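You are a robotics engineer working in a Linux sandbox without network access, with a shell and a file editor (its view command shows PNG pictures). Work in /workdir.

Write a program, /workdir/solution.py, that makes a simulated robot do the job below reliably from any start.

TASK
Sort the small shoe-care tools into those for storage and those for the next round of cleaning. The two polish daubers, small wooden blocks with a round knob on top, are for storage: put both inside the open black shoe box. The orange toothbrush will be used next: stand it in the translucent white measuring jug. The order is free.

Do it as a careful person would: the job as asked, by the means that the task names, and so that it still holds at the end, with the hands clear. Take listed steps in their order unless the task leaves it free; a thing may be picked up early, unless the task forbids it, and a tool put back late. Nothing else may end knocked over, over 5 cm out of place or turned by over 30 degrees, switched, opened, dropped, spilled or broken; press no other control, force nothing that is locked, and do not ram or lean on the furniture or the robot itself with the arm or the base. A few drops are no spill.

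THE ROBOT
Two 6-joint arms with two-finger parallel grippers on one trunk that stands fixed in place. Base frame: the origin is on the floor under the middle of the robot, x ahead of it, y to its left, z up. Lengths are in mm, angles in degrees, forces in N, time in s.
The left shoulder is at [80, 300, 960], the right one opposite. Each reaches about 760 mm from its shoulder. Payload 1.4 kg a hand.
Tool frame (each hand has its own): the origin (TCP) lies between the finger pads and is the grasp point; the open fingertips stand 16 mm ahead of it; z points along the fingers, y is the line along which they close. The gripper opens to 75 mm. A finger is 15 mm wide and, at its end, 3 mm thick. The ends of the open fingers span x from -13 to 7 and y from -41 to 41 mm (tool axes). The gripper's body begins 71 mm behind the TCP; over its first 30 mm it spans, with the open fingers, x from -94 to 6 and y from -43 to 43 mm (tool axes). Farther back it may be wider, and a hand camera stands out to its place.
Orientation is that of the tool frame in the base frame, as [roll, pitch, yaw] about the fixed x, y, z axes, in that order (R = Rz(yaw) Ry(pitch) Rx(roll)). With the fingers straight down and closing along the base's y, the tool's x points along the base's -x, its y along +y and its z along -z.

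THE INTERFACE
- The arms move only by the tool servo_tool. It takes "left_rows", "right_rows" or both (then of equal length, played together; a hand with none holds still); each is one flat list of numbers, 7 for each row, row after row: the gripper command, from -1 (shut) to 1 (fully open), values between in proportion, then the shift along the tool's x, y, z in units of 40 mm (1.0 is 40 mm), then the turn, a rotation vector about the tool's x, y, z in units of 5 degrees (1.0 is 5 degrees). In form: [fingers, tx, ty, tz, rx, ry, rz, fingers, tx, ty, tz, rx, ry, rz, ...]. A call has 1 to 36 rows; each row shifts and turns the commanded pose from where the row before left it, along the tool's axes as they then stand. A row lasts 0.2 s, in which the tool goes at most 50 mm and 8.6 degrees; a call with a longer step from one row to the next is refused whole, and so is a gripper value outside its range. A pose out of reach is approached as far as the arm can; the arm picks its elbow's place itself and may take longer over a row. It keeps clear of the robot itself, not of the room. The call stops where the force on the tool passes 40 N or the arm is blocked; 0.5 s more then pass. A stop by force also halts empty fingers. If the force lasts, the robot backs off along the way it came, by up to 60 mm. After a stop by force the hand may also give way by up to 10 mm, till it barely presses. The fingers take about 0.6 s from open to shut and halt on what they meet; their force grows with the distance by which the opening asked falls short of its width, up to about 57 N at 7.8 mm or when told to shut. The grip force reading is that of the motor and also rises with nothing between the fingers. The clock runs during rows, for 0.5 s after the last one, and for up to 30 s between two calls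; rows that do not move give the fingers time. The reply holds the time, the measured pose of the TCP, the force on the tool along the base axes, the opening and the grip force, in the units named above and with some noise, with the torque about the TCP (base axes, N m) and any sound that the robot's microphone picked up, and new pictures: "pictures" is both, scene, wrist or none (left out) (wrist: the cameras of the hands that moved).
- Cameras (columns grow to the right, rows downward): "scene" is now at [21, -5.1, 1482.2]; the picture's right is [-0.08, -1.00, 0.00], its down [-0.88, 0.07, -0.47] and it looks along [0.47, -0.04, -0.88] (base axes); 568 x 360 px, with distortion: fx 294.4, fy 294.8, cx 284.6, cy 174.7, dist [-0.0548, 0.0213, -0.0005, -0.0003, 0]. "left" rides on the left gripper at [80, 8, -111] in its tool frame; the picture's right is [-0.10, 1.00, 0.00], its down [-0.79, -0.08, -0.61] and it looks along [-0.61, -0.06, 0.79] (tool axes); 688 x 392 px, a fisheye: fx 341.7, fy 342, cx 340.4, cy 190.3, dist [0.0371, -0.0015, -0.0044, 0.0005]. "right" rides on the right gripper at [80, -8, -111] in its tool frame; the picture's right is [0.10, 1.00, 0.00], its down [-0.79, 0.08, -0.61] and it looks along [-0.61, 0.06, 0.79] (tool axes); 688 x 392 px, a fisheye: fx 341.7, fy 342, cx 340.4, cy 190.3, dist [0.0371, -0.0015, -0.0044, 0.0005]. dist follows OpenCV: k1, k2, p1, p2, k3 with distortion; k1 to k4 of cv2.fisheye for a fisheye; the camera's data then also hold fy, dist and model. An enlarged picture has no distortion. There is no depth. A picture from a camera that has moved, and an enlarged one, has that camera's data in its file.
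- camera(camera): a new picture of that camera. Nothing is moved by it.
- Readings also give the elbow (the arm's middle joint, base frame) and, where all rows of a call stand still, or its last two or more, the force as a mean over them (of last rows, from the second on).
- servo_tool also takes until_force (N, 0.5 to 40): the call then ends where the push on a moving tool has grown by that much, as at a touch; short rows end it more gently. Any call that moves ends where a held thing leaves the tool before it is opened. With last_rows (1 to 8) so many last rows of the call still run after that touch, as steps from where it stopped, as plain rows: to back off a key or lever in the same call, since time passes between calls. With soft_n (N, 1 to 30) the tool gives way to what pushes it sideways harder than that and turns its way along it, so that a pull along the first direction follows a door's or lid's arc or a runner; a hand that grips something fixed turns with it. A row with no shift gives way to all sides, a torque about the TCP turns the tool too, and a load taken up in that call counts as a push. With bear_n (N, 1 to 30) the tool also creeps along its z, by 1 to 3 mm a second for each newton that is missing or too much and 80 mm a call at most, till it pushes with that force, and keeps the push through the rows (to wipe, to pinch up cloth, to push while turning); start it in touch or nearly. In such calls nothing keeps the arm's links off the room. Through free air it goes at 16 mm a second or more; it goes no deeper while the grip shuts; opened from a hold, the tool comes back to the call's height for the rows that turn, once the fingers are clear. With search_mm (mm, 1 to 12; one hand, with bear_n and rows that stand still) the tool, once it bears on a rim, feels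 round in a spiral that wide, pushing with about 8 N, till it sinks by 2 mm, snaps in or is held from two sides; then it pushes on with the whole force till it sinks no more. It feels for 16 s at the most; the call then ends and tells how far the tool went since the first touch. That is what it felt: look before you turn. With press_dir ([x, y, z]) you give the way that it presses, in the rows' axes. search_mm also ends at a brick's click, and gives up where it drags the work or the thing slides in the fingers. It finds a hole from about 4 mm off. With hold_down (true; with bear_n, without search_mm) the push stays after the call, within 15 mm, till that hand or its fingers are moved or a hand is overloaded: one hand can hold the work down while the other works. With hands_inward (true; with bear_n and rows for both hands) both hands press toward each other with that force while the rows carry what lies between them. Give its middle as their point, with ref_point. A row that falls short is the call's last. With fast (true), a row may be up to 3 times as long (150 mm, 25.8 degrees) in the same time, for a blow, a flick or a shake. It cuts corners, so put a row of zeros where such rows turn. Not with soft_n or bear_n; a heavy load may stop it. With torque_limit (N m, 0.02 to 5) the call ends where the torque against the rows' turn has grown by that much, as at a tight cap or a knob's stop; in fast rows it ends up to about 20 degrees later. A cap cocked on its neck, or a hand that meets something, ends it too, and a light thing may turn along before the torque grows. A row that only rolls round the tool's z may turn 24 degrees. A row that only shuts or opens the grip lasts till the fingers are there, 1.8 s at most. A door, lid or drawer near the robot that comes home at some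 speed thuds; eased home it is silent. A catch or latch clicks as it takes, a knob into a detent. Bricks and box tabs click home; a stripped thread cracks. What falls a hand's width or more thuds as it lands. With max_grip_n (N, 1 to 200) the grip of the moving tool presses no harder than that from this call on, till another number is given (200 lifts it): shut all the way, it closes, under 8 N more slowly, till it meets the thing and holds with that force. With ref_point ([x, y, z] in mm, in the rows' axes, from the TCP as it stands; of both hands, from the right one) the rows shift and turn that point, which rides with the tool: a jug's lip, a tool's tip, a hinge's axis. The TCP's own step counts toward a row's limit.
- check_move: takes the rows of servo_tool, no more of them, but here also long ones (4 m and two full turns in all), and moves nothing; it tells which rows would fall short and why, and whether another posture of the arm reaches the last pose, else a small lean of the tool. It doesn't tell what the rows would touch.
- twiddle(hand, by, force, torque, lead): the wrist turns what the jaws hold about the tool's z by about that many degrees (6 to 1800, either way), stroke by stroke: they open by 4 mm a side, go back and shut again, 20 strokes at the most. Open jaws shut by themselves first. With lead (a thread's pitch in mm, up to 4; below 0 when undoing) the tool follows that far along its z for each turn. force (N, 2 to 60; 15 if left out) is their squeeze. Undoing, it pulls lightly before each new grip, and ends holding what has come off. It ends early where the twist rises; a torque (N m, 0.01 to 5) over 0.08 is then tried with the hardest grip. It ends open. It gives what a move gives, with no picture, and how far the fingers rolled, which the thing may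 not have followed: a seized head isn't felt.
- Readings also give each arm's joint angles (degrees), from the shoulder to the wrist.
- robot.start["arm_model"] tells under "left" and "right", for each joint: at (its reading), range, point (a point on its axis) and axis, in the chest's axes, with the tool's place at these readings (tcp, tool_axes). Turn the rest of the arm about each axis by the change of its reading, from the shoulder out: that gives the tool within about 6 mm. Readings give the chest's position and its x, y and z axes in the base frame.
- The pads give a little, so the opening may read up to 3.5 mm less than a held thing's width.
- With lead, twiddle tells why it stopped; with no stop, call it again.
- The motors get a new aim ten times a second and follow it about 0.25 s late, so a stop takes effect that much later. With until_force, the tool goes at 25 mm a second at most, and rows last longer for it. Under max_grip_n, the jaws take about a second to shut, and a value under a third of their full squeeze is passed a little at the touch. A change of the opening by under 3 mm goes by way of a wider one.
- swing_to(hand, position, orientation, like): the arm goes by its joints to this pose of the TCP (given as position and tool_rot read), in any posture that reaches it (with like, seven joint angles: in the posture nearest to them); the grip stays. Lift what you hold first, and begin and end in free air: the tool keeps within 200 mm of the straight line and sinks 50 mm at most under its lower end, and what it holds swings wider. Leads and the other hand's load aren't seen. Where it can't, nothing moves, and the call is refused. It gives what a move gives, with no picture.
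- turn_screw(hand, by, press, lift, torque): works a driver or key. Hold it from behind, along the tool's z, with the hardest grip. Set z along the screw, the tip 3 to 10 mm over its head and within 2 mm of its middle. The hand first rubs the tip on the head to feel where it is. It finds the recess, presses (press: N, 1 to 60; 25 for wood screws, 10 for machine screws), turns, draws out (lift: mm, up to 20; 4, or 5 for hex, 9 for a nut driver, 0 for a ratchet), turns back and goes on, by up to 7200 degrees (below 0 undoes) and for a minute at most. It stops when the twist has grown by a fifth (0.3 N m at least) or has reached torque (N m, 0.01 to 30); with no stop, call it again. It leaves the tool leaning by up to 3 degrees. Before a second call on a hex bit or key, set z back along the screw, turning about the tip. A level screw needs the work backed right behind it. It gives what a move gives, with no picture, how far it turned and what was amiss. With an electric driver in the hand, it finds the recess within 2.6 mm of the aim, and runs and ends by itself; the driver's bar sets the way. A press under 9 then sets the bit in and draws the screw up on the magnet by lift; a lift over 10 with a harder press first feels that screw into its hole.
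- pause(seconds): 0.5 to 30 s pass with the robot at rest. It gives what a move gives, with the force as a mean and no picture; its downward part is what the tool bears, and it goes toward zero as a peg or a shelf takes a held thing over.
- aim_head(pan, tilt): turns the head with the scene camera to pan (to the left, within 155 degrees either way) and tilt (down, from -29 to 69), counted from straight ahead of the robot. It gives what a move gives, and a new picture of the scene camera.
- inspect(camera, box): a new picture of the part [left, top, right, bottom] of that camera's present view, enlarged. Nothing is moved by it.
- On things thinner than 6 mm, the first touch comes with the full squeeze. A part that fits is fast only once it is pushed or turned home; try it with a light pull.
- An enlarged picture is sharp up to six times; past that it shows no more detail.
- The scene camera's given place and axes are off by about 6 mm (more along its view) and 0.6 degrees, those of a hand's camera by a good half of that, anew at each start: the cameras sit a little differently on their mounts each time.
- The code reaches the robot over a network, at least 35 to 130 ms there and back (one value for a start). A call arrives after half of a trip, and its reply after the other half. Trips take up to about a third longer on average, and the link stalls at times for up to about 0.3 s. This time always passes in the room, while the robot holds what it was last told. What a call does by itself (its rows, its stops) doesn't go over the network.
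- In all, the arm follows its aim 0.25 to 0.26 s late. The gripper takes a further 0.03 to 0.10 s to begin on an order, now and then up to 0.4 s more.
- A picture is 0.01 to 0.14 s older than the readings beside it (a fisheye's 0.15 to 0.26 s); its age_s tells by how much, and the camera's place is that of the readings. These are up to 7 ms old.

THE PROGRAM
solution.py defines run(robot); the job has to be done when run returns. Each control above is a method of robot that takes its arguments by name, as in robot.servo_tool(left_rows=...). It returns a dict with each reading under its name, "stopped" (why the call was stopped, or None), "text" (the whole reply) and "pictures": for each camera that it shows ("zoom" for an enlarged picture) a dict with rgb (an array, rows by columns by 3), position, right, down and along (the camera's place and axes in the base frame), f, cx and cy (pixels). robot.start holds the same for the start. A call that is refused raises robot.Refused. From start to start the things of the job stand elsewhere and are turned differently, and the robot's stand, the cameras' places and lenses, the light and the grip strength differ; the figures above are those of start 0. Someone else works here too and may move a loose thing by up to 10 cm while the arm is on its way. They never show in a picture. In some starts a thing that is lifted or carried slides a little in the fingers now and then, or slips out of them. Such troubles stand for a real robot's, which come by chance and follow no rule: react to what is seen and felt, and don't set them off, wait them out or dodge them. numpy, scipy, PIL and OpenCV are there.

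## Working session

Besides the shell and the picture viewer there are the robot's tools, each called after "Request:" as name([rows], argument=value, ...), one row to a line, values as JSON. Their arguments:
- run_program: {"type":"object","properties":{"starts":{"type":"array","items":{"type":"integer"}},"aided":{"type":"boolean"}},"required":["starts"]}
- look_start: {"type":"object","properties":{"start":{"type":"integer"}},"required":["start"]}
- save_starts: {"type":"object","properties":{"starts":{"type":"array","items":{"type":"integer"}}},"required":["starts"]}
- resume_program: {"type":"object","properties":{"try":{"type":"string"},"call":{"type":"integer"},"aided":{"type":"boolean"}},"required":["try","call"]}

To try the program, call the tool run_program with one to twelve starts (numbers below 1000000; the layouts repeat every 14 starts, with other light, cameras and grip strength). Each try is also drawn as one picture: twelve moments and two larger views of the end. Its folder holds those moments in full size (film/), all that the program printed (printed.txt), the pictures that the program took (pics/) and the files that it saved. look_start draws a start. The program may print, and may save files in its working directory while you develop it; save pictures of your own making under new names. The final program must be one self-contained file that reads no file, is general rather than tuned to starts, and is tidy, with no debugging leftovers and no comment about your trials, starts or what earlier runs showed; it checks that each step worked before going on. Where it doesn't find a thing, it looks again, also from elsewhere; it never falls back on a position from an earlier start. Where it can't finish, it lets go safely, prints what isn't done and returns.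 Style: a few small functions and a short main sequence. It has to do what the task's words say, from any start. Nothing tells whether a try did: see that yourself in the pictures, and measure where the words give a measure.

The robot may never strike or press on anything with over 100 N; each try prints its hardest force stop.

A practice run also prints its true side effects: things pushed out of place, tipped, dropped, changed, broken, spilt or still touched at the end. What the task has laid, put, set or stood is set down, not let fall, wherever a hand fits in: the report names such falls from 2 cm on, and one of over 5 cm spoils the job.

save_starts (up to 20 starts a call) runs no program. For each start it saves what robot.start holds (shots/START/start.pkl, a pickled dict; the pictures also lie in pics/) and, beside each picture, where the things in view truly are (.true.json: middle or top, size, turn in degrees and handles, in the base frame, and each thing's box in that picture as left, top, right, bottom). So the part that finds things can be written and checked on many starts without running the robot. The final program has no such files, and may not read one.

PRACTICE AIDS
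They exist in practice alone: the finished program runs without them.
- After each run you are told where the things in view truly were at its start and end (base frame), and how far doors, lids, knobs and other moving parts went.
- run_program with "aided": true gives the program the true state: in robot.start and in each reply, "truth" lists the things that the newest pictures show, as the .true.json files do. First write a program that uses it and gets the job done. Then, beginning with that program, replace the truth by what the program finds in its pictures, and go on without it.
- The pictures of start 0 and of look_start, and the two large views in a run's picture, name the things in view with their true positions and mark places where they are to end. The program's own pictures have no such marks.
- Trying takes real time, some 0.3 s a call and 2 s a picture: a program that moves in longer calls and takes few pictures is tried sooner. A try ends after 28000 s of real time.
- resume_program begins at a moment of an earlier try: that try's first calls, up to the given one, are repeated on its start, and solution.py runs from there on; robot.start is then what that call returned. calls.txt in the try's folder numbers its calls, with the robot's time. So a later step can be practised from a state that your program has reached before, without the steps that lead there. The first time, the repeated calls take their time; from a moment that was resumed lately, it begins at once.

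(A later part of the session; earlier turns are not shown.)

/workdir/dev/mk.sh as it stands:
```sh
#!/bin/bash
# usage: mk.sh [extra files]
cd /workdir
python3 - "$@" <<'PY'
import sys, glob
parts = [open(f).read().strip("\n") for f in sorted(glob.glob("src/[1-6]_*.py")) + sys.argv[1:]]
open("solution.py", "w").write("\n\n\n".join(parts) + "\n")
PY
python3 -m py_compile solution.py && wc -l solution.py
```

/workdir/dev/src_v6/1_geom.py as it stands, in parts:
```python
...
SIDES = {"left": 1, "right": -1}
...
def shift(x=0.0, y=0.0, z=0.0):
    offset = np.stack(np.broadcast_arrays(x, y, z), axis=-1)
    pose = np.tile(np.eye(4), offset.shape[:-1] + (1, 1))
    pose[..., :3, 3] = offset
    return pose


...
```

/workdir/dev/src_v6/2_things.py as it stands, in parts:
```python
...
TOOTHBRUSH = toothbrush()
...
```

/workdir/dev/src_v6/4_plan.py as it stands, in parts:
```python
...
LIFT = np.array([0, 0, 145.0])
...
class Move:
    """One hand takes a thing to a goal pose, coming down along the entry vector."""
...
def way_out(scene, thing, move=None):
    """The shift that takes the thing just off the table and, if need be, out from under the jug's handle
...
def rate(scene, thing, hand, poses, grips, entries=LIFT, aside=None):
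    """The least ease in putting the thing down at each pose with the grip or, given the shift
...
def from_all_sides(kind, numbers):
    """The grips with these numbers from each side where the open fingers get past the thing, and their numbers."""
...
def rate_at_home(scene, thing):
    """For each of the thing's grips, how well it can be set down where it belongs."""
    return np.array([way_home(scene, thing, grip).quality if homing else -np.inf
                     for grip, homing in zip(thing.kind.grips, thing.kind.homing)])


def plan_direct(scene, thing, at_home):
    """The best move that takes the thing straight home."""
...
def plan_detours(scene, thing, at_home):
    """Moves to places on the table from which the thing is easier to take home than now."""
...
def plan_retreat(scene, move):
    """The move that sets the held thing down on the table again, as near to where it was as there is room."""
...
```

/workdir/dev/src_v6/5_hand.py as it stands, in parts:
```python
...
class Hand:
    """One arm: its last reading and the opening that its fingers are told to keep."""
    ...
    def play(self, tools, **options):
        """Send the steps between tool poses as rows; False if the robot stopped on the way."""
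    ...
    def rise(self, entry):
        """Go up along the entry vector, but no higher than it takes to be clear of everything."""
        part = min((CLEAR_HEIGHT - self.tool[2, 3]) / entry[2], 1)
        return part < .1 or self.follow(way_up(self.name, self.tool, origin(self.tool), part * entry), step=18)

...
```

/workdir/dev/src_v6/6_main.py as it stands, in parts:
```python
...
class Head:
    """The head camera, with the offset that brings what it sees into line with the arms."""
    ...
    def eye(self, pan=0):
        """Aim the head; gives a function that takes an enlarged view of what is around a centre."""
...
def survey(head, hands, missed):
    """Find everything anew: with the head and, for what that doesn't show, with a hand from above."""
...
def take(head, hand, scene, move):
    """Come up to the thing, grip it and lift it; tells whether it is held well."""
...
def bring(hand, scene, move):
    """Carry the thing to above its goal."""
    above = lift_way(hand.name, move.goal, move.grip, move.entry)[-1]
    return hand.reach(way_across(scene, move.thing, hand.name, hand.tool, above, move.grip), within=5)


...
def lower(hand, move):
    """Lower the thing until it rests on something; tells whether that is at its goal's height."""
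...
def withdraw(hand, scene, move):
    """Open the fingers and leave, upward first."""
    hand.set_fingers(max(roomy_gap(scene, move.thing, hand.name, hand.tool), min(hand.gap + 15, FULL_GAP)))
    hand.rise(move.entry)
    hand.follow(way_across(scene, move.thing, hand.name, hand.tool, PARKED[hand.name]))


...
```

```bash
cd /workdir; cat > dev/held.py <<'E'
import pickle
def run(robot):
    head, hands, missed = Head(robot), {name: Hand(robot, name) for name in SIDES}, []
    rng = np.random.default_rng(int(abs(robot.start["left_ft_force"][0]) * 1000 + abs(robot.start["right_position"][0]) * 10)); data = []
    def sample(tag, hand, scene, move):
        r = robot.camera(camera=hand.name); t = [t for t in r.get("truth", []) if "tooth" in t["name"]]
        data.append(dict(tag=tag, pic=r["pictures"][hand.name], tool=hand.tool, grip=move.grip, hand=hand.name, gap=hand.gap, truth=t, box=scene.box.pose, jug=scene.jug.pose))
        pickle.dump(data, open("held.pkl", "wb")); print(tag, hand.gap, t and t[0]["tilt"], end="; ")
    for rep in range(4):
        scene = survey(head, hands, missed)
        th = [t for t in scene.loose if t.kind is TOOTHBRUSH]
        if not th: break
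        th = th[0]; th.aside = way_out(scene, th); at = rate_at_home(scene, th)
        move = plan_direct(scene, th, at)
        if move.quality < 8 or rep in (0, 2):
            ms = [m for m in plan_detours(scene, th, at) if m.quality > 8] if move.quality < 12 else []
            if ms: move = max(ms, key=lambda m: m.quality + rng.uniform(0, 6))
            else:
                G, N = from_all_sides(TOOTHBRUSH, np.arange(len(TOOTHBRUSH.grips))); opts = []
                for h in SIDES:
                    opts += [(h, G[i]) for i in np.flatnonzero(rate(scene, th, h, th.pose, G, aside=th.aside) - TOOTHBRUSH.costs[N] > 8)]
                if not opts: break
                h, g = opts[rng.integers(len(opts))]; move = Move(0, h, th, g, th.pose, LIFT)
        hand = hands[move.hand]
        if take(head, hand, scene, move):
            sample("lift", hand, scene, move)
            if bring(hand, scene, move): sample("bring", hand, scene, move)
            if rep == 3 and hand.holding:
                hand.rise(move.entry); move = replace(move, goal=shift(z=40) @ th.pose, entry=LIFT); bring(hand, scene, move)
                for n in (6, 4, 3, 2, 1.5, 1):
                    if hand.holding:
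                        hand.play(np.array([np.eye(4)] * 5), max_grip_n=n); hand.play(np.array([np.eye(4)] * 3), max_grip_n=200); sample(f"weak{n}", hand, scene, move)
                return
            if move.home and hand.holding:
                move = plan_retreat(scene, move); bring(hand, scene, move)
        else:
            move = replace(move, goal=move.thing.aside @ move.thing.pose, entry=LIFT)
        lower(hand, move); withdraw(hand, scene, move)
E
dev/mk.sh dev/held.py
```

```text
1267 solution.py
```

Request:
run_program(starts=[15,16,18,20,23,26], aided=true)

```text
start 15: the program ran to its end; ended at 276 s after 169 calls; force stops 0; side effects: toothbrush is still touched; picture: runs/066_start15/film.png
truly, at the start (base frame, mm): black polish dauber middle [475.0, 112.0, 790.0], turned -171.0 degrees; shoe box middle [528.0, 371.0, 808.0], turned 80.0 degrees; brown polish dauber middle [626.0, 121.0, 790.0], turned -107.0 degrees; toothbrush middle [528.0, -21.0, 758.0], turned -174.0 degrees; measuring jug middle [540.0, -249.0, 822.0], turned 179.0 degrees; wooden shoe brush middle [765.0, -235.0, 767.0], turned -32.0 degrees; scrubber handle middle [761.0, -71.0, 803.0], turned to 14.9 degrees (shut 0.0, open 80.0); front box flap middle [730.0, 585.0, 954.0], turned to 0.1 degrees (shut -245.0, open 0.0)
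truly, at the end (base frame, mm): black polish dauber middle [475.0, 112.0, 790.0], turned -171.0 degrees; shoe box middle [528.0, 371.0, 808.0], turned 80.0 degrees; brown polish dauber middle [626.0, 121.0, 790.0], turned -107.0 degrees; toothbrush middle [613.0, -15.0, 950.0], turned -170.0 degrees; measuring jug middle [540.0, -249.0, 822.0], turned 179.0 degrees; scrubber handle middle [761.0, -71.0, 803.0], turned to 14.9 degrees (shut 0.0, open 80.0); white scrubber middle [828.0, -105.0, 778.0], turned -27.0 degrees; scrubber pad middle [821.0, -101.0, 759.0]; wooden shoe brush middle [765.0, -235.0, 767.0], turned -32.0 degrees; cream charging lead middle [895.0, -152.0, 850.0]
truly, parts that move: scrubber handle turns from 0 (shut) to 80 (open) degrees: 14.9 at the start, 14.9 to 14.9 on the way, 14.9 at the end; front box flap turns from -245 (shut) to 0 (open) degrees: 0.1 at the start, 0.1 to 0.1 on the way, 0.1 at the end
lift 8.1 7; bring 8.1 6; lift 7.0 5; bring 7.0 67; lift 12.6 13; bring 12.6 11; lift 6.7 6; bring 6.7 68; weak6 6.7 4; weak4 6.7 4; weak3 6.7 4; weak2 6.7 4; weak1.5 6.7 8; weak1 6.7 8;

start 16: the program ran to its end; ended at 261 s after 155 calls; force stops 0; side effects: toothbrush is still touched; picture: runs/066_start16/film.png
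truly, at the start (base frame, mm): black polish dauber middle [501.0, 69.0, 790.0], turned 166.0 degrees; shoe box middle [593.0, 280.0, 808.0], turned 80.0 degrees; brown polish dauber middle [705.0, -9.0, 790.0], turned -170.0 degrees; toothbrush middle [586.0, -97.0, 758.0], turned 162.0 degrees; measuring jug middle [523.0, -284.0, 822.0], turned 141.0 degrees; wooden shoe brush middle [765.0, -285.0, 767.0], turned -32.0 degrees; front box flap middle [730.0, 535.0, 954.0], turned to 0.1 degrees (shut -245.0, open 0.0); scrubber handle middle [761.0, -121.0, 803.0], turned to 14.9 degrees (shut 0.0, open 80.0); box lid middle [560.0, 670.0, 768.0], turned -90.0 degrees
truly, at the end (base frame, mm): black polish dauber middle [501.0, 69.0, 790.0], turned 166.0 degrees; shoe box middle [593.0, 280.0, 808.0], turned 80.0 degrees; brown polish dauber middle [705.0, -9.0, 790.0], turned -170.0 degrees; toothbrush middle [605.0, -87.0, 928.0], turned 169.0 degrees; measuring jug middle [523.0, -284.0, 822.0], turned 141.0 degrees; scrubber handle middle [761.0, -121.0, 803.0], turned to 14.9 degrees (shut 0.0, open 80.0); white scrubber middle [828.0, -155.0, 778.0], turned -27.0 degrees; scrubber pad middle [821.0, -151.0, 759.0]; wooden shoe brush middle [765.0, -285.0, 767.0], turned -32.0 degrees; cream charging lead middle [895.0, -202.0, 850.0]; front box flap middle [730.0, 535.0, 954.0], turned to 0.1 degrees (shut -245.0, open 0.0)
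truly, parts that move: front box flap turns from -245 (shut) to 0 (open) degrees: 0.1 at the start, 0.1 to 0.1 on the way, 0.1 at the end; scrubber handle turns from 0 (shut) to 80 (open) degrees: 14.9 at the start, 14.9 to 14.9 on the way, 14.9 at the end
lift 9.9 4; bring 9.9 2; lift 7.5 15; bring 7.5 68; lift 6.8 4; bring 6.8 4; lift 7.7 4; bring 7.7 70; weak6 7.5 2; weak4 7.5 2; weak3 7.5 2; weak2 7.5 2; weak1.5 7.5 2; weak1 7.5 3;

start 18: the program ran to its end; ended at 255 s after 153 calls; force stops 0; side effects: toothbrush is still touched; picture: runs/066_start18/film.png
truly, at the start (base frame, mm): black polish dauber middle [471.0, 78.0, 790.0], turned 126.0 degrees; shoe box middle [473.0, 325.0, 808.0], turned -94.0 degrees; brown polish dauber middle [637.0, 167.0, 790.0], turned -88.0 degrees; toothbrush middle [470.0, -29.0, 758.0], turned 153.0 degrees; measuring jug middle [470.0, -252.0, 822.0], turned 13.0 degrees; front box flap middle [680.0, 535.0, 954.0], turned to 0.1 degrees (shut -245.0, open 0.0); box lid middle [510.0, 670.0, 768.0], turned -90.0 degrees; charging lead plug middle [795.0, 331.0, 753.0], turned 165.0 degrees; wooden shoe brush middle [715.0, -285.0, 767.0], turned -32.0 degrees
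truly, at the end (base frame, mm): black polish dauber middle [471.0, 78.0, 790.0], turned 126.0 degrees; shoe box middle [473.0, 325.0, 808.0], turned -94.0 degrees; brown polish dauber middle [637.0, 167.0, 790.0], turned -88.0 degrees; toothbrush middle [506.0, -48.0, 934.0], turned 149.0 degrees; measuring jug middle [470.0, -252.0, 822.0], turned 13.0 degrees; scrubber handle middle [711.0, -121.0, 803.0], turned to 14.9 degrees (shut 0.0, open 80.0); white scrubber middle [778.0, -155.0, 778.0], turned -27.0 degrees; scrubber pad middle [771.0, -151.0, 759.0]; front box flap middle [680.0, 535.0, 954.0], turned to 0.1 degrees (shut -245.0, open 0.0); wooden shoe brush middle [715.0, -285.0, 767.0], turned -32.0 degrees; cream charging lead middle [845.0, -202.0, 850.0]
truly, parts that move: front box flap turns from -245 (shut) to 0 (open) degrees: 0.1 at the start, 0.1 to 0.1 on the way, 0.1 at the end; scrubber handle turns from 0 (shut) to 80 (open) degrees: 14.9 at the start, 14.9 to 14.9 on the way, 14.9 at the end
Stopped: stopped in row 13 (right hand): the held thing left the tool; the commanded pose is now the measured one
lift 12.6 25; bring 12.3 26; lift 8.7 7; bring 8.4 5; lift 8.1 6; bring 7.8 77; weak6 7.8 2; weak4 7.8 2; weak3 7.8 2; weak2 7.8 2; weak1.5 7.8 2; weak1 7.8 2;

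start 20: the program ran to its end; ended at 268 s after 146 calls; force stops 0; side effects: toothbrush is still touched; picture: runs/066_start20/film.png
truly, at the start (base frame, mm): black polish dauber middle [444.0, 24.0, 790.0], turned -87.0 degrees; shoe box middle [567.0, 227.0, 808.0], turned 89.0 degrees; brown polish dauber middle [651.0, 26.0, 790.0], turned 21.0 degrees; toothbrush middle [560.0, -90.0, 758.0], turned -19.0 degrees; measuring jug middle [521.0, -251.0, 822.0], turned 33.0 degrees; wooden shoe brush middle [715.0, -335.0, 767.0], turned -32.0 degrees; front box flap middle [680.0, 485.0, 954.0], turned to 0.1 degrees (shut -245.0, open 0.0); scrubber handle middle [711.0, -171.0, 803.0], turned to 14.9 degrees (shut 0.0, open 80.0); box lid middle [510.0, 620.0, 768.0], turned -90.0 degrees; white scrubber middle [778.0, -205.0, 778.0], turned -27.0 degrees; scrubber pad middle [771.0, -201.0, 759.0]
truly, at the end (base frame, mm): black polish dauber middle [444.0, 24.0, 790.0], turned -87.0 degrees; shoe box middle [567.0, 227.0, 808.0], turned 89.0 degrees; brown polish dauber middle [651.0, 26.0, 790.0], turned 21.0 degrees; toothbrush middle [460.0, -94.0, 934.0], turned 140.0 degrees; measuring jug middle [521.0, -251.0, 822.0], turned 33.0 degrees; scrubber handle middle [711.0, -171.0, 803.0], turned to 14.9 degrees (shut 0.0, open 80.0); front box flap middle [680.0, 485.0, 954.0], turned to 0.1 degrees (shut -245.0, open 0.0); white scrubber middle [778.0, -205.0, 778.0], turned -27.0 degrees; scrubber pad middle [771.0, -201.0, 759.0]; box lid middle [510.0, 620.0, 768.0], turned -90.0 degrees; wooden shoe brush middle [715.0, -335.0, 767.0], turned -32.0 degrees
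truly, parts that move: front box flap turns from -245 (shut) to 0 (open) degrees: 0.1 at the start, 0.1 to 0.1 on the way, 0.1 at the end; scrubber handle turns from 0 (shut) to 80 (open) degrees: 14.9 at the start, 14.9 to 14.9 on the way, 14.9 at the end
lift 10.7 6; bring 10.7 5; lift 12.7 19; bring 12.7 32; lift 9.1 12; bring 9.0 11; lift 8.7 5; bring 8.7 74; weak6 8.6 4; weak4 8.6 4; weak3 8.6 4; weak2 8.5 5; weak1.5 8.5 5; weak1 8.5 5;

start 23: the program ran to its end; ended at 245 s after 141 calls; force stops 0; side effects: toothbrush is still touched; picture: runs/066_start23/film.png
truly, at the start (base frame, mm): black polish dauber middle [571.0, -10.0, 790.0], turned -91.0 degrees; shoe box middle [530.0, 310.0, 808.0], turned -76.0 degrees; brown polish dauber middle [646.0, 7.0, 790.0], turned 162.0 degrees; toothbrush middle [518.0, 19.0, 758.0], turned -91.0 degrees; measuring jug middle [524.0, -312.0, 822.0], turned -83.0 degrees; wooden shoe brush middle [715.0, -285.0, 767.0], turned -32.0 degrees; scrubber handle middle [711.0, -121.0, 803.0], turned to 14.9 degrees (shut 0.0, open 80.0); front box flap middle [680.0, 535.0, 954.0], turned to 0.1 degrees (shut -245.0, open 0.0); box lid middle [510.0, 670.0, 768.0], turned -90.0 degrees; white scrubber middle [778.0, -155.0, 778.0], turned -27.0 degrees; scrubber pad middle [771.0, -151.0, 759.0]; charging lead plug middle [795.0, 331.0, 753.0], turned 165.0 degrees
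truly, at the end (base frame, mm): black polish dauber middle [571.0, -10.0, 790.0], turned -91.0 degrees; shoe box middle [530.0, 310.0, 808.0], turned -76.0 degrees; brown polish dauber middle [646.0, 7.0, 790.0], turned 162.0 degrees; toothbrush middle [462.0, -13.0, 934.0], turned -85.0 degrees; measuring jug middle [524.0, -312.0, 822.0], turned -83.0 degrees; scrubber handle middle [711.0, -121.0, 803.0], turned to 14.9 degrees (shut 0.0, open 80.0); white scrubber middle [778.0, -155.0, 778.0], turned -27.0 degrees; scrubber pad middle [771.0, -151.0, 759.0]; wooden shoe brush middle [715.0, -285.0, 767.0], turned -32.0 degrees; front box flap middle [680.0, 535.0, 954.0], turned to 0.1 degrees (shut -245.0, open 0.0); cream charging lead middle [845.0, -202.0, 850.0]
truly, parts that move: scrubber handle turns from 0 (shut) to 80 (open) degrees: 14.9 at the start, 14.9 to 14.9 on the way, 14.9 at the end; front box flap turns from -245 (shut) to 0 (open) degrees: 0.1 at the start, 0.1 to 0.1 on the way, 0.1 at the end
lift 7.8 4; bring 7.8 73; lift 6.3 2; bring 6.3 4; lift 7.8 3; bring 7.8 73; weak6 7.8 5; weak4 7.8 5; weak3 7.8 5; weak2 7.8 5; weak1.5 7.8 5; weak1 7.8 5;

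start 26: the program ran to its end; ended at 251 s after 149 calls; force stops 0; side effects: toothbrush is still touched; picture: runs/066_start26/film.png
truly, at the start (base frame, mm): black polish dauber middle [617.0, 48.0, 790.0], turned -61.0 degrees; shoe box middle [593.0, 306.0, 808.0], turned 91.0 degrees; brown polish dauber middle [685.0, 73.0, 790.0], turned -152.0 degrees; toothbrush middle [711.0, -47.0, 758.0], turned -173.0 degrees; measuring jug middle [521.0, -281.0, 822.0], turned 166.0 degrees; wooden shoe brush middle [765.0, -285.0, 767.0], turned -32.0 degrees; front box flap middle [730.0, 535.0, 954.0], turned to 0.1 degrees (shut -245.0, open 0.0); scrubber handle middle [761.0, -121.0, 803.0], turned to 14.9 degrees (shut 0.0, open 80.0); box lid middle [560.0, 670.0, 768.0], turned -90.0 degrees
truly, at the end (base frame, mm): black polish dauber middle [617.0, 48.0, 790.0], turned -61.0 degrees; shoe box middle [593.0, 306.0, 808.0], turned 91.0 degrees; brown polish dauber middle [685.0, 73.0, 790.0], turned -152.0 degrees; toothbrush middle [704.0, -57.0, 922.0], turned -176.0 degrees; measuring jug middle [521.0, -281.0, 822.0], turned 166.0 degrees; scrubber handle middle [761.0, -121.0, 803.0], turned to 14.9 degrees (shut 0.0, open 80.0); white scrubber middle [828.0, -155.0, 778.0], turned -27.0 degrees; scrubber pad middle [821.0, -151.0, 759.0]; cream charging lead middle [895.0, -202.0, 850.0]; wooden shoe brush middle [765.0, -285.0, 767.0], turned -32.0 degrees; shoe rack middle [996.0, -31.0, 1148.0], turned -90.0 degrees; front box flap middle [730.0, 535.0, 954.0], turned to 0.1 degrees (shut -245.0, open 0.0)
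truly, parts that move: front box flap turns from -245 (shut) to 0 (open) degrees: 0.1 at the start, 0.1 to 0.1 on the way, 0.1 at the end; scrubber handle turns from 0 (shut) to 80 (open) degrees: 14.9 at the start, 14.9 to 14.9 on the way, 14.9 at the end
lift 11.8 3; bring 11.8 3; lift 7.1 2; bring 7.1 69; lift 6.8 6; bring 6.8 6; lift 7.4 3; bring 7.4 70; weak6 7.4 8; weak4 7.4 8; weak3 7.4 8; weak2 7.4 8; weak1.5 7.4 8; weak1 7.4 8;
```

```bash
cd /workdir; ls; ls dev; cat dev/mk.sh; wc -l src/*; diff -rq src dev/src_v6
```

```text
__pycache__
dev
pics
runs
shots
solution.py
src
start0
3_see_v1.py
base.py
build.sh
check_058.png
check_248.png
check_278.png
check_278b.png
d1.py
decode.py
decode2.py
droop.py
e2.py
e3.py
e4.py
final_v4.py
final_v5.py
final_v6.py
force.py
force2.py
force3.py
g.py
grid.py
grips.py
held.py
j.py
kin.py
m.py
m0.png
m12.png
m6.png
mc.py
mc2.py
mk.sh
models.py
mont.py
moves_0.pkl
moves_1.pkl
o.py
o2.py
opt.py
peek.py
probe.py
r1.py
seen.pkl
show.py
slides.py
src_v2
src_v3
src_v4
src_v5
src_v6
stub.py
t1.py
t10.py
t11.py
t12.py
t13.py
t14.py
t15.py
t16.py
t17.py
t18.py
t19.py
t2.py
t20.py
t21.py
t22.py
t23.py
t24.py
t25.py
t26.py
t27.py
t28.py
t29.py
t3.py
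t30.py
t31.py
t32.py
t4.py
t5.py
t6.py
t7.py
t8.py
t9.py
tl.py
tp.py
tr.py
trace.py
v.png
v1.png
v1.py
vis.py
watch.py
ws.py
#!/bin/bash
# usage: mk.sh [extra files]
cd /workdir
python3 - "$@" <<'PY'
import sys, glob
parts = [open(f).read().strip("\n") for f in sorted(glob.glob("src/[1-6]_*.py")) + sys.argv[1:]]
open("solution.py", "w").write("\n\n\n".join(parts) + "\n")
PY
python3 -m py_compile solution.py && wc -l solution.py
  157 src/1_geom.py
  172 src/2_things.py
  241 src/3_see.py
  310 src/4_plan.py
   87 src/5_hand.py
  256 src/6_main.py
 1223 total
```

```bash
cd /workdir; cat src/1_geom.py src/2_*.py
```

```text
"""Put both polish daubers in the shoe box and stand the toothbrush in the measuring jug.

The head camera finds the things by fitting their outlines, a planner picks a hand and a grip
that reach and stay clear, and the hand's own camera corrects the last centimetres.
Poses are 4x4 matrices in the base frame (mm, degrees); most functions take stacks of them.
"""
import copy
import itertools
from dataclasses import dataclass, field, replace
from functools import partial

import cv2
import numpy as np
from scipy.spatial.transform import Rotation

TABLE = 750.0
X, Y, Z = np.eye(3)
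SIDES = {"left": 1, "right": -1}


# ---------------------------------------------------------------- geometry

def shift(x=0.0, y=0.0, z=0.0):
    offset = np.stack(np.broadcast_arrays(x, y, z), axis=-1)
    pose = np.tile(np.eye(4), offset.shape[:-1] + (1, 1))
    pose[..., :3, 3] = offset
    return pose


def turn(axis, degrees):
    vector = np.asarray(degrees, float)[..., None] * axis
    pose = np.tile(np.eye(4), vector.shape[:-1] + (1, 1))
    matrices = Rotation.from_rotvec(vector.reshape(-1, 3), degrees=True).as_matrix()
    pose[..., :3, :3] = matrices.reshape(vector.shape + (3,))
    return pose


def combos(*factors):
    """All products that take one pose from each stack."""
    poses = np.eye(4)[None]
    for factor in factors:
        poses = (poses[:, None] @ factor.reshape(1, -1, 4, 4)).reshape(-1, 4, 4)
    return poses


def place(pose, points):
    return points @ np.swapaxes(pose[..., :3, :3], -1, -2) + pose[..., None, :3, 3]


def origin(pose):
    return pose[..., :3, 3]


def norm(vectors):
    return np.linalg.norm(vectors, axis=-1)


def angle_of(pose):
    cosine = (np.trace(pose[..., :3, :3], axis1=-2, axis2=-1) - 1) / 2
    return np.degrees(np.arccos(np.clip(cosine, -1, 1)))


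def straight_path(start, end, steps):
    """Poses along the straight line between two, turning evenly about one axis."""
    vector = Rotation.from_matrix(end[:3, :3] @ start[:3, :3].T).as_rotvec(degrees=True)
    poses = turn(vector, np.linspace(0, 1, steps + 1)) @ start
    poses[:, :3, 3] = np.linspace(origin(start), origin(end), steps + 1)
    return poses


DOWN = turn(Y, 180)


# ---------------------------------------------------------------- the arms

UPPER_ARM, FOREARM, WRIST = 264.0, (245.0, 60.0), 74.0
TCP_FROM_WRIST = (44.0, 0.0, 166.3)
EMPTY_GAP, FULL_GAP = 0.8, 75.0
HAND_CAMERA = np.array([[80.0, 0.0, -111.0]])
JOINT_LOW = np.array([-145, -88, 2, -88, -88, -118])
JOINT_HIGH = np.array([145, 118, 175, 88, 88, 118])


def arm_foot(hand):
    return np.array([60.0, 300.0 * SIDES[hand], 960.0])


def arm_frames(hand, joints):
    """Frames at the elbow, the two wrist joints and the tool."""
    pan, shoulder, elbow, pitch, yaw, roll = np.moveaxis(joints, -1, 0)
    first = shift(*arm_foot(hand)) @ turn(Z, pan) @ shift(20) @ turn(Y, shoulder) @ shift(z=UPPER_ARM)
    second = first @ turn(Y, elbow - 90) @ shift(FOREARM[0], 0, FOREARM[1])
    third = second @ turn(Y, pitch) @ shift(WRIST)
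    return first, second, third, third @ turn(Z, yaw) @ turn(Y, 90) @ turn(Z, roll) @ shift(*TCP_FROM_WRIST)


def solve_arm(hand, tool):
    """Joint angles for a tool pose, and about how many mm of reach are to spare there."""
    wrist = origin(tool) - tool[..., :3, :3] @ TCP_FROM_WRIST - arm_foot(hand)
    pan = np.arctan2(wrist[..., 1], wrist[..., 0])
    axes = (turn(Z, -np.degrees(pan)) @ tool)[..., :3, :3]
    dip = np.arctan2(-axes[..., 2, 2], axes[..., 0, 2])
    yaw = np.arcsin(np.clip(axes[..., 1, 2], -1, 1))
    roll = np.arctan2(axes[..., 1, 0], axes[..., 1, 1])
    out = norm(wrist[..., :2]) - 20 - WRIST * np.cos(dip)
    up = wrist[..., 2] + WRIST * np.sin(dip)
    a, b, c = UPPER_ARM, np.hypot(*FOREARM), np.hypot(out, up)
    shoulder = np.arctan2(out, up) - np.arccos(np.clip((a * a + c * c - b * b) / (2 * a * c), -1, 1))
    elbow = np.arccos(np.clip((c * c - a * a - b * b) / (2 * a * b), -1, 1)) + np.arctan2(*FOREARM[::-1])
    joints = np.degrees(np.stack([pan, shoulder, elbow, dip + np.pi / 2 - shoulder - elbow, yaw, roll], -1))
    slack = np.minimum(joints - JOINT_LOW, JOINT_HIGH - joints).min(-1)
    return joints, np.minimum(a + b - c, 2.5 * slack)


def within_reach(hand, tool, pivot, spare=12.0):
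    """The tool pose, leant outward about a point by as little as brings it within reach."""
    away = (origin(tool) - arm_foot(hand)) * [1, 1, 0]
    axis = np.cross(away / norm(away)[..., None], Z)
    centre = shift(*np.moveaxis(pivot, -1, 0))
    relative = shift(*np.moveaxis(-pivot, -1, 0)) @ tool
    options = np.array([centre @ turn(axis, lean) @ relative for lean in range(0, 19, 3)])
    best = np.minimum(solve_arm(hand, options)[1], spare).argmax(0)
    return np.take_along_axis(options, best[None, ..., None, None], 0)[0]


def joint_path(hand, tools, steps):
    """Tool poses along the way that goes by the joints through the given ones."""
    joints = solve_arm(hand, np.array(tools))[0]
    legs = [np.linspace(a, b, steps, endpoint=False) for a, b in zip(joints, joints[1:])]
    return arm_frames(hand, np.concatenate(legs + [joints[-1:]]))[-1]


FINGERTIP_BALLS = np.array([(0, 1, 10, 7), (-5, 2, -4, 10)])
FINGER_BALLS = np.array([(-3, 4, -22, 10), (-22, 4, -24, 10), (-6, 10, -40, 12), (-42, 8, -40, 12),
                         (-8, 16, -57, 15), (-35, 16, -57, 15), (-60, 16, -57, 14), (-84, 16, -59, 12)])
BODY_BALLS = np.array([(-14, 26, -82, 19), (-14, -26, -82, 19), (-74, 26, -82, 19), (-74, -26, -82, 19),
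                       (-44, 0, -105, 36), (-44, 0, -140, 32), (5, 0, -123, 9), (30, 0, -123, 9),
                       (55, 0, -123, 9), (88, 6, -122, 17), (88, -6, -122, 17)])


def hand_balls(gap):
    """Balls (x, y, z, radius) that fill the hand in the tool frame; the fingertips' come first."""
    finger = np.vstack([FINGERTIP_BALLS, FINGER_BALLS]) + [0, gap / 2, 0, 0]
    return np.vstack([np.stack([finger, finger * [1, -1, 1, 1]], 1).reshape(-1, 4), BODY_BALLS])


def arm_balls(hand, tool, gap):
    """Centres (base frame) and radii of the balls that fill the hand and the arm."""
    balls = hand_balls(gap)
    elbow, pitch, yaw, _ = arm_frames(hand, solve_arm(hand, tool)[0])
    links = [origin(yaw), origin(yaw @ shift(z=55))]
    links += [origin(pitch) + part * (origin(elbow) - origin(pitch)) for part in (0, .25, .5, .75, 1)]
    links += [origin(elbow) + part * (arm_foot(hand) - origin(elbow)) for part in (.25, .5)]
    centres = np.concatenate([place(tool, balls[:, :3]), np.stack(links, -2)], -2)
    return centres, np.concatenate([balls[:, 3], [42, 46, 50, 48, 52, 55, 55, 55, 55]])


# ---------------------------------------------------------------- the things

@dataclass(eq=False)
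class Kind:
    """A thing's shape in its own frame, whose origin lies on the table."""
    name: str
    parts: list                    # (colours, corners) of convex pieces
    halo: float                    # how far around its outline a picture is compared
    step: float                    # it is looked for in turns of this size ...
    period: float                  # ... up to the turn after which it looks the same
    balls: np.ndarray = None       # (x, y, z, radius) that fill it
    grips: np.ndarray = None       # tool poses that hold it
    costs: np.ndarray = None       # how much less each grip is liked, in mm of clearance
    homing: np.ndarray = None      # the grips with which it may fit into the box or the jug
    sides: tuple = (0,)            # each grip also works turned by these angles about the origin
    rolls: tuple = (np.eye(4),)    # the ways in which it may lie for the same grips
    gaps: tuple = (FULL_GAP,) * 2  # the least and the most opening to come with
    width: tuple = ()              # the least and the most opening at which it is held well
    flat: bool = False             # whether it is gripped right at the table
    middle: np.ndarray = None      # of its extent, unless given

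    def __post_init__(self):
        if self.middle is None:
            corners = np.vstack([corners for _, corners in self.parts])
            self.middle = (corners.min(0) + corners.max(0)) / 2


@dataclass(eq=False)
class Thing:
    kind: Kind
    pose: np.ndarray
    score: float = 0.0        # how well it fits the picture that it was found in
    aside: np.ndarray = None  # the shift by which it is drawn clear before it is lifted


@dataclass
class Scene:
    missed: list                                # tool poses at which a step has failed
    box: Thing = None
    jug: Thing = None
    loose: list = field(default_factory=list)   # daubers and toothbrush on the table
    in_box: list = field(default_factory=list)
    in_jug: list = field(default_factory=list)
    edge: float = None                          # x of the table's near edge
    clutter: np.ndarray = None                  # map of the distance to whatever else is on the table

    @property
    def tools(self):
        return self.loose + self.in_box + self.in_jug

    @property
    def standing(self):
        """All that is known to be on the table itself."""
        return [thing for thing in (self.box, self.jug) if thing] + self.loose


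CIRCLE = np.exp(2j * np.pi * np.arange(20) / 20)


def lathe(*profile):
    """A solid turned about z, from (radius, z) pairs."""
    return np.array([(r * c.real, r * c.imag, z) for r, z in profile for c in CIRCLE])


def rod(*profile):
    """A solid lying along x, from (x, half width, half height) triples."""
    return np.array([(x, w * c.real, 4 + h * c.imag) for x, w, h in profile for c in CIRCLE[::2]])


def slab(length, width, low, high, bevel=0.0, x=0.0):
    return np.array([(x + i * (length / 2 - a), j * (width / 2 - b), z) for i in (-1, 1) for j in (-1, 1)
                     for a, b in ((bevel, 0), (0, bevel)) for z in (low, high)])


def tilt_of(grips):
    return np.degrees(np.arccos(np.clip(-grips[:, 2, 2], -1, 1)))


BOX_INSIDE, BOX_HEIGHT, BOX_FLOOR = np.array([305.0, 185.0]), 116.0, 3.0
JUG_RADII, JUG_HEIGHT, JUG_FLOOR = (50.0, 60.0), 145.0, 4.0
CLUTTER_HEIGHT = 60.0
MAP_CORNER, MAP_CELL, MAP_SHAPE = np.array([320.0, -480.0]), 4.0, (130, 220)

BOX = Kind("shoe box", [("black", slab(311, 191, 0, BOX_HEIGHT)),
                        ("tan", slab(*BOX_INSIDE, BOX_HEIGHT, BOX_HEIGHT))], halo=14, step=15, period=180)
JUG = Kind("measuring jug",
           [("white", lathe((JUG_RADII[0], 0), (JUG_RADII[1], JUG_HEIGHT))),
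            ("white", np.vstack([lathe((50, 100), (JUG_RADII[1], JUG_HEIGHT)), (-72, 0, JUG_HEIGHT)])),
            ("white", slab(36, 20, 122, 138, x=74)), ("white", slab(10, 20, 32, 130, 3, x=94))],
           halo=10, step=30, period=360,
           balls=np.array([(74, 0, 128, 16)] + [(92, 0, z, 14) for z in (40, 62, 84, 106, 126)]))

DAUBER_PARTS = [("black", slab(40, 28, 0, 16.5, 4)),
                ("tan", np.vstack([slab(46, 34, 19, 26, 5), slab(41, 29, 16.5, 29.5, 4)])),
                ("tan brown", lathe((8, 29), (7.5, 51))),
                ("tan brown", lathe((7.5, 51), (13, 66), (11.5, 77), (2, 80)))]
DAUBER_BALLS = np.array([(9, 0, 16, 19), (-9, 0, 16, 19), (0, 0, 44, 9), (0, 0, 68, 13)])


def standing_dauber():
    """It is taken by the knob, from any side."""
    grips = combos(shift(z=69), turn(Y, -np.arange(0, 73, 3)), DOWN, shift(10, 0, 4))
    return Kind("dauber", DAUBER_PARTS, halo=7, step=45, period=180, balls=DAUBER_BALLS, grips=grips,
                costs=tilt_of(grips) / 15, homing=np.ones(len(grips), bool), sides=tuple(range(0, 360, 6)),
                gaps=(50, 70), width=(21.4, 30))


def lying_dauber(spin, slope):
    """It lies on one of its sides with the knob over the origin, and is taken by that."""
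    laid = shift(z=13) @ turn(Y, 90 + slope) @ turn(Z, spin) @ shift(z=-67)
    parts = [(colours, place(laid, corners)) for colours, corners in DAUBER_PARTS]
    balls = np.c_[place(laid, DAUBER_BALLS[:, :3]), DAUBER_BALLS[:, 3]]
    grips = combos(shift(z=11), turn(X, [0, -10, 10, -20, 20]), turn(Y, -np.arange(-24, 61, 4)), DOWN, shift(3, 0, -9))
    sides = tuple(end + side for end in (0, 180) for side in range(-50, 51, 10))
    return Kind("dauber", parts, halo=7, step=30, period=360, balls=balls, grips=grips,
                costs=tilt_of(grips) / 15 + 15 * np.abs(grips[:, 2, 1]), homing=np.ones(len(grips), bool),
                sides=sides, gaps=(48, 56), width=(9, 50), flat=True)


def toothbrush():
    """The origin is the end of the handle. It is held best near its middle; but only held by the neck,
    with the fingers slanting toward the handle, does it reach the jug's floor from above the rim."""
    parts = [("white", rod((0, 3, 2), (5, 6.5, 4), (25, 7, 4))),
             ("white", rod((96, 5, 3.5), (150, 3, 2.5))),
             ("white", np.vstack([rod((150, 3, 2.5)), slab(30, 12, 1, 6, 3, x=175)])),
             ("white", slab(25, 10, 6, 15, 2, x=176)),
             ("orange", rod((25, 7, 4), (55, 7.8, 4), (96, 5, 3.5)))]
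    balls = np.array([(x, 0, 5, 8) for x in (6, 30, 55, 80, 105, 130, 155, 182)])
    grips = combos(shift([20, 50, 85, 112, 140, 174], 0, 9), turn(Z, [0, 180]), turn(X, [0, -8, 8, -16, 16]),
                   turn(Y, -np.arange(-28, 53, 4)), DOWN, shift(z=-9))
    along, aslant = origin(grips @ shift(z=9))[:, 0].round(), np.abs(grips[:, 2, 1])
    homing = (along == 140) & (grips[:, 0, 2] < -.15) & (aslant < .2)
    leaning = tilt_of(grips) / 30 + np.where(along > 100, 180 * aslant ** 2, 25 * aslant)
    rolls = tuple(shift(z=[4, 7, 7]) @ turn(X, [0, 90, -90]) @ shift(z=-4))
    return Kind("toothbrush", parts, halo=6, step=10, period=360, balls=balls, grips=grips,
                costs=leaning + ((along - 70) / 32) ** 2, homing=homing, rolls=rolls,
                gaps=(36, 36), width=(EMPTY_GAP, 20), flat=True)


DAUBERS = [standing_dauber(), lying_dauber(90, 5), lying_dauber(0, 14)]
TOOTHBRUSH = toothbrush()


def middle(thing):
    return origin(thing.pose) + thing.pose[:3, :3] @ thing.kind.middle


def balls_of(thing):
    return np.c_[place(thing.pose, thing.kind.balls[:, :3]), thing.kind.balls[:, 3]]


def inside(thing, points):
    """Points of the base frame in the thing's own frame."""
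    return (points - origin(thing.pose)) @ thing.pose[:3, :3]


def past_box_wall(box, points):
    """How far outside the box's walls the points are, seen from above (negative inside)."""
    excess = np.abs(inside(box, points)[..., :2]) - BOX_INSIDE / 2
    return norm(np.maximum(excess, 0)) + np.minimum(excess.max(-1), 0)


def past_jug_wall(jug, points):
    local = inside(jug, points)
    return norm(local[..., :2]) - np.interp(local[..., 2], (0, JUG_HEIGHT), JUG_RADII)


def past_clutter(scene, points):
    cells = np.clip((points[..., :2] - MAP_CORNER) / MAP_CELL + .5, 0, np.subtract(MAP_SHAPE, 1)).astype(int)
    return scene.clutter[cells[..., 0], cells[..., 1]]
```

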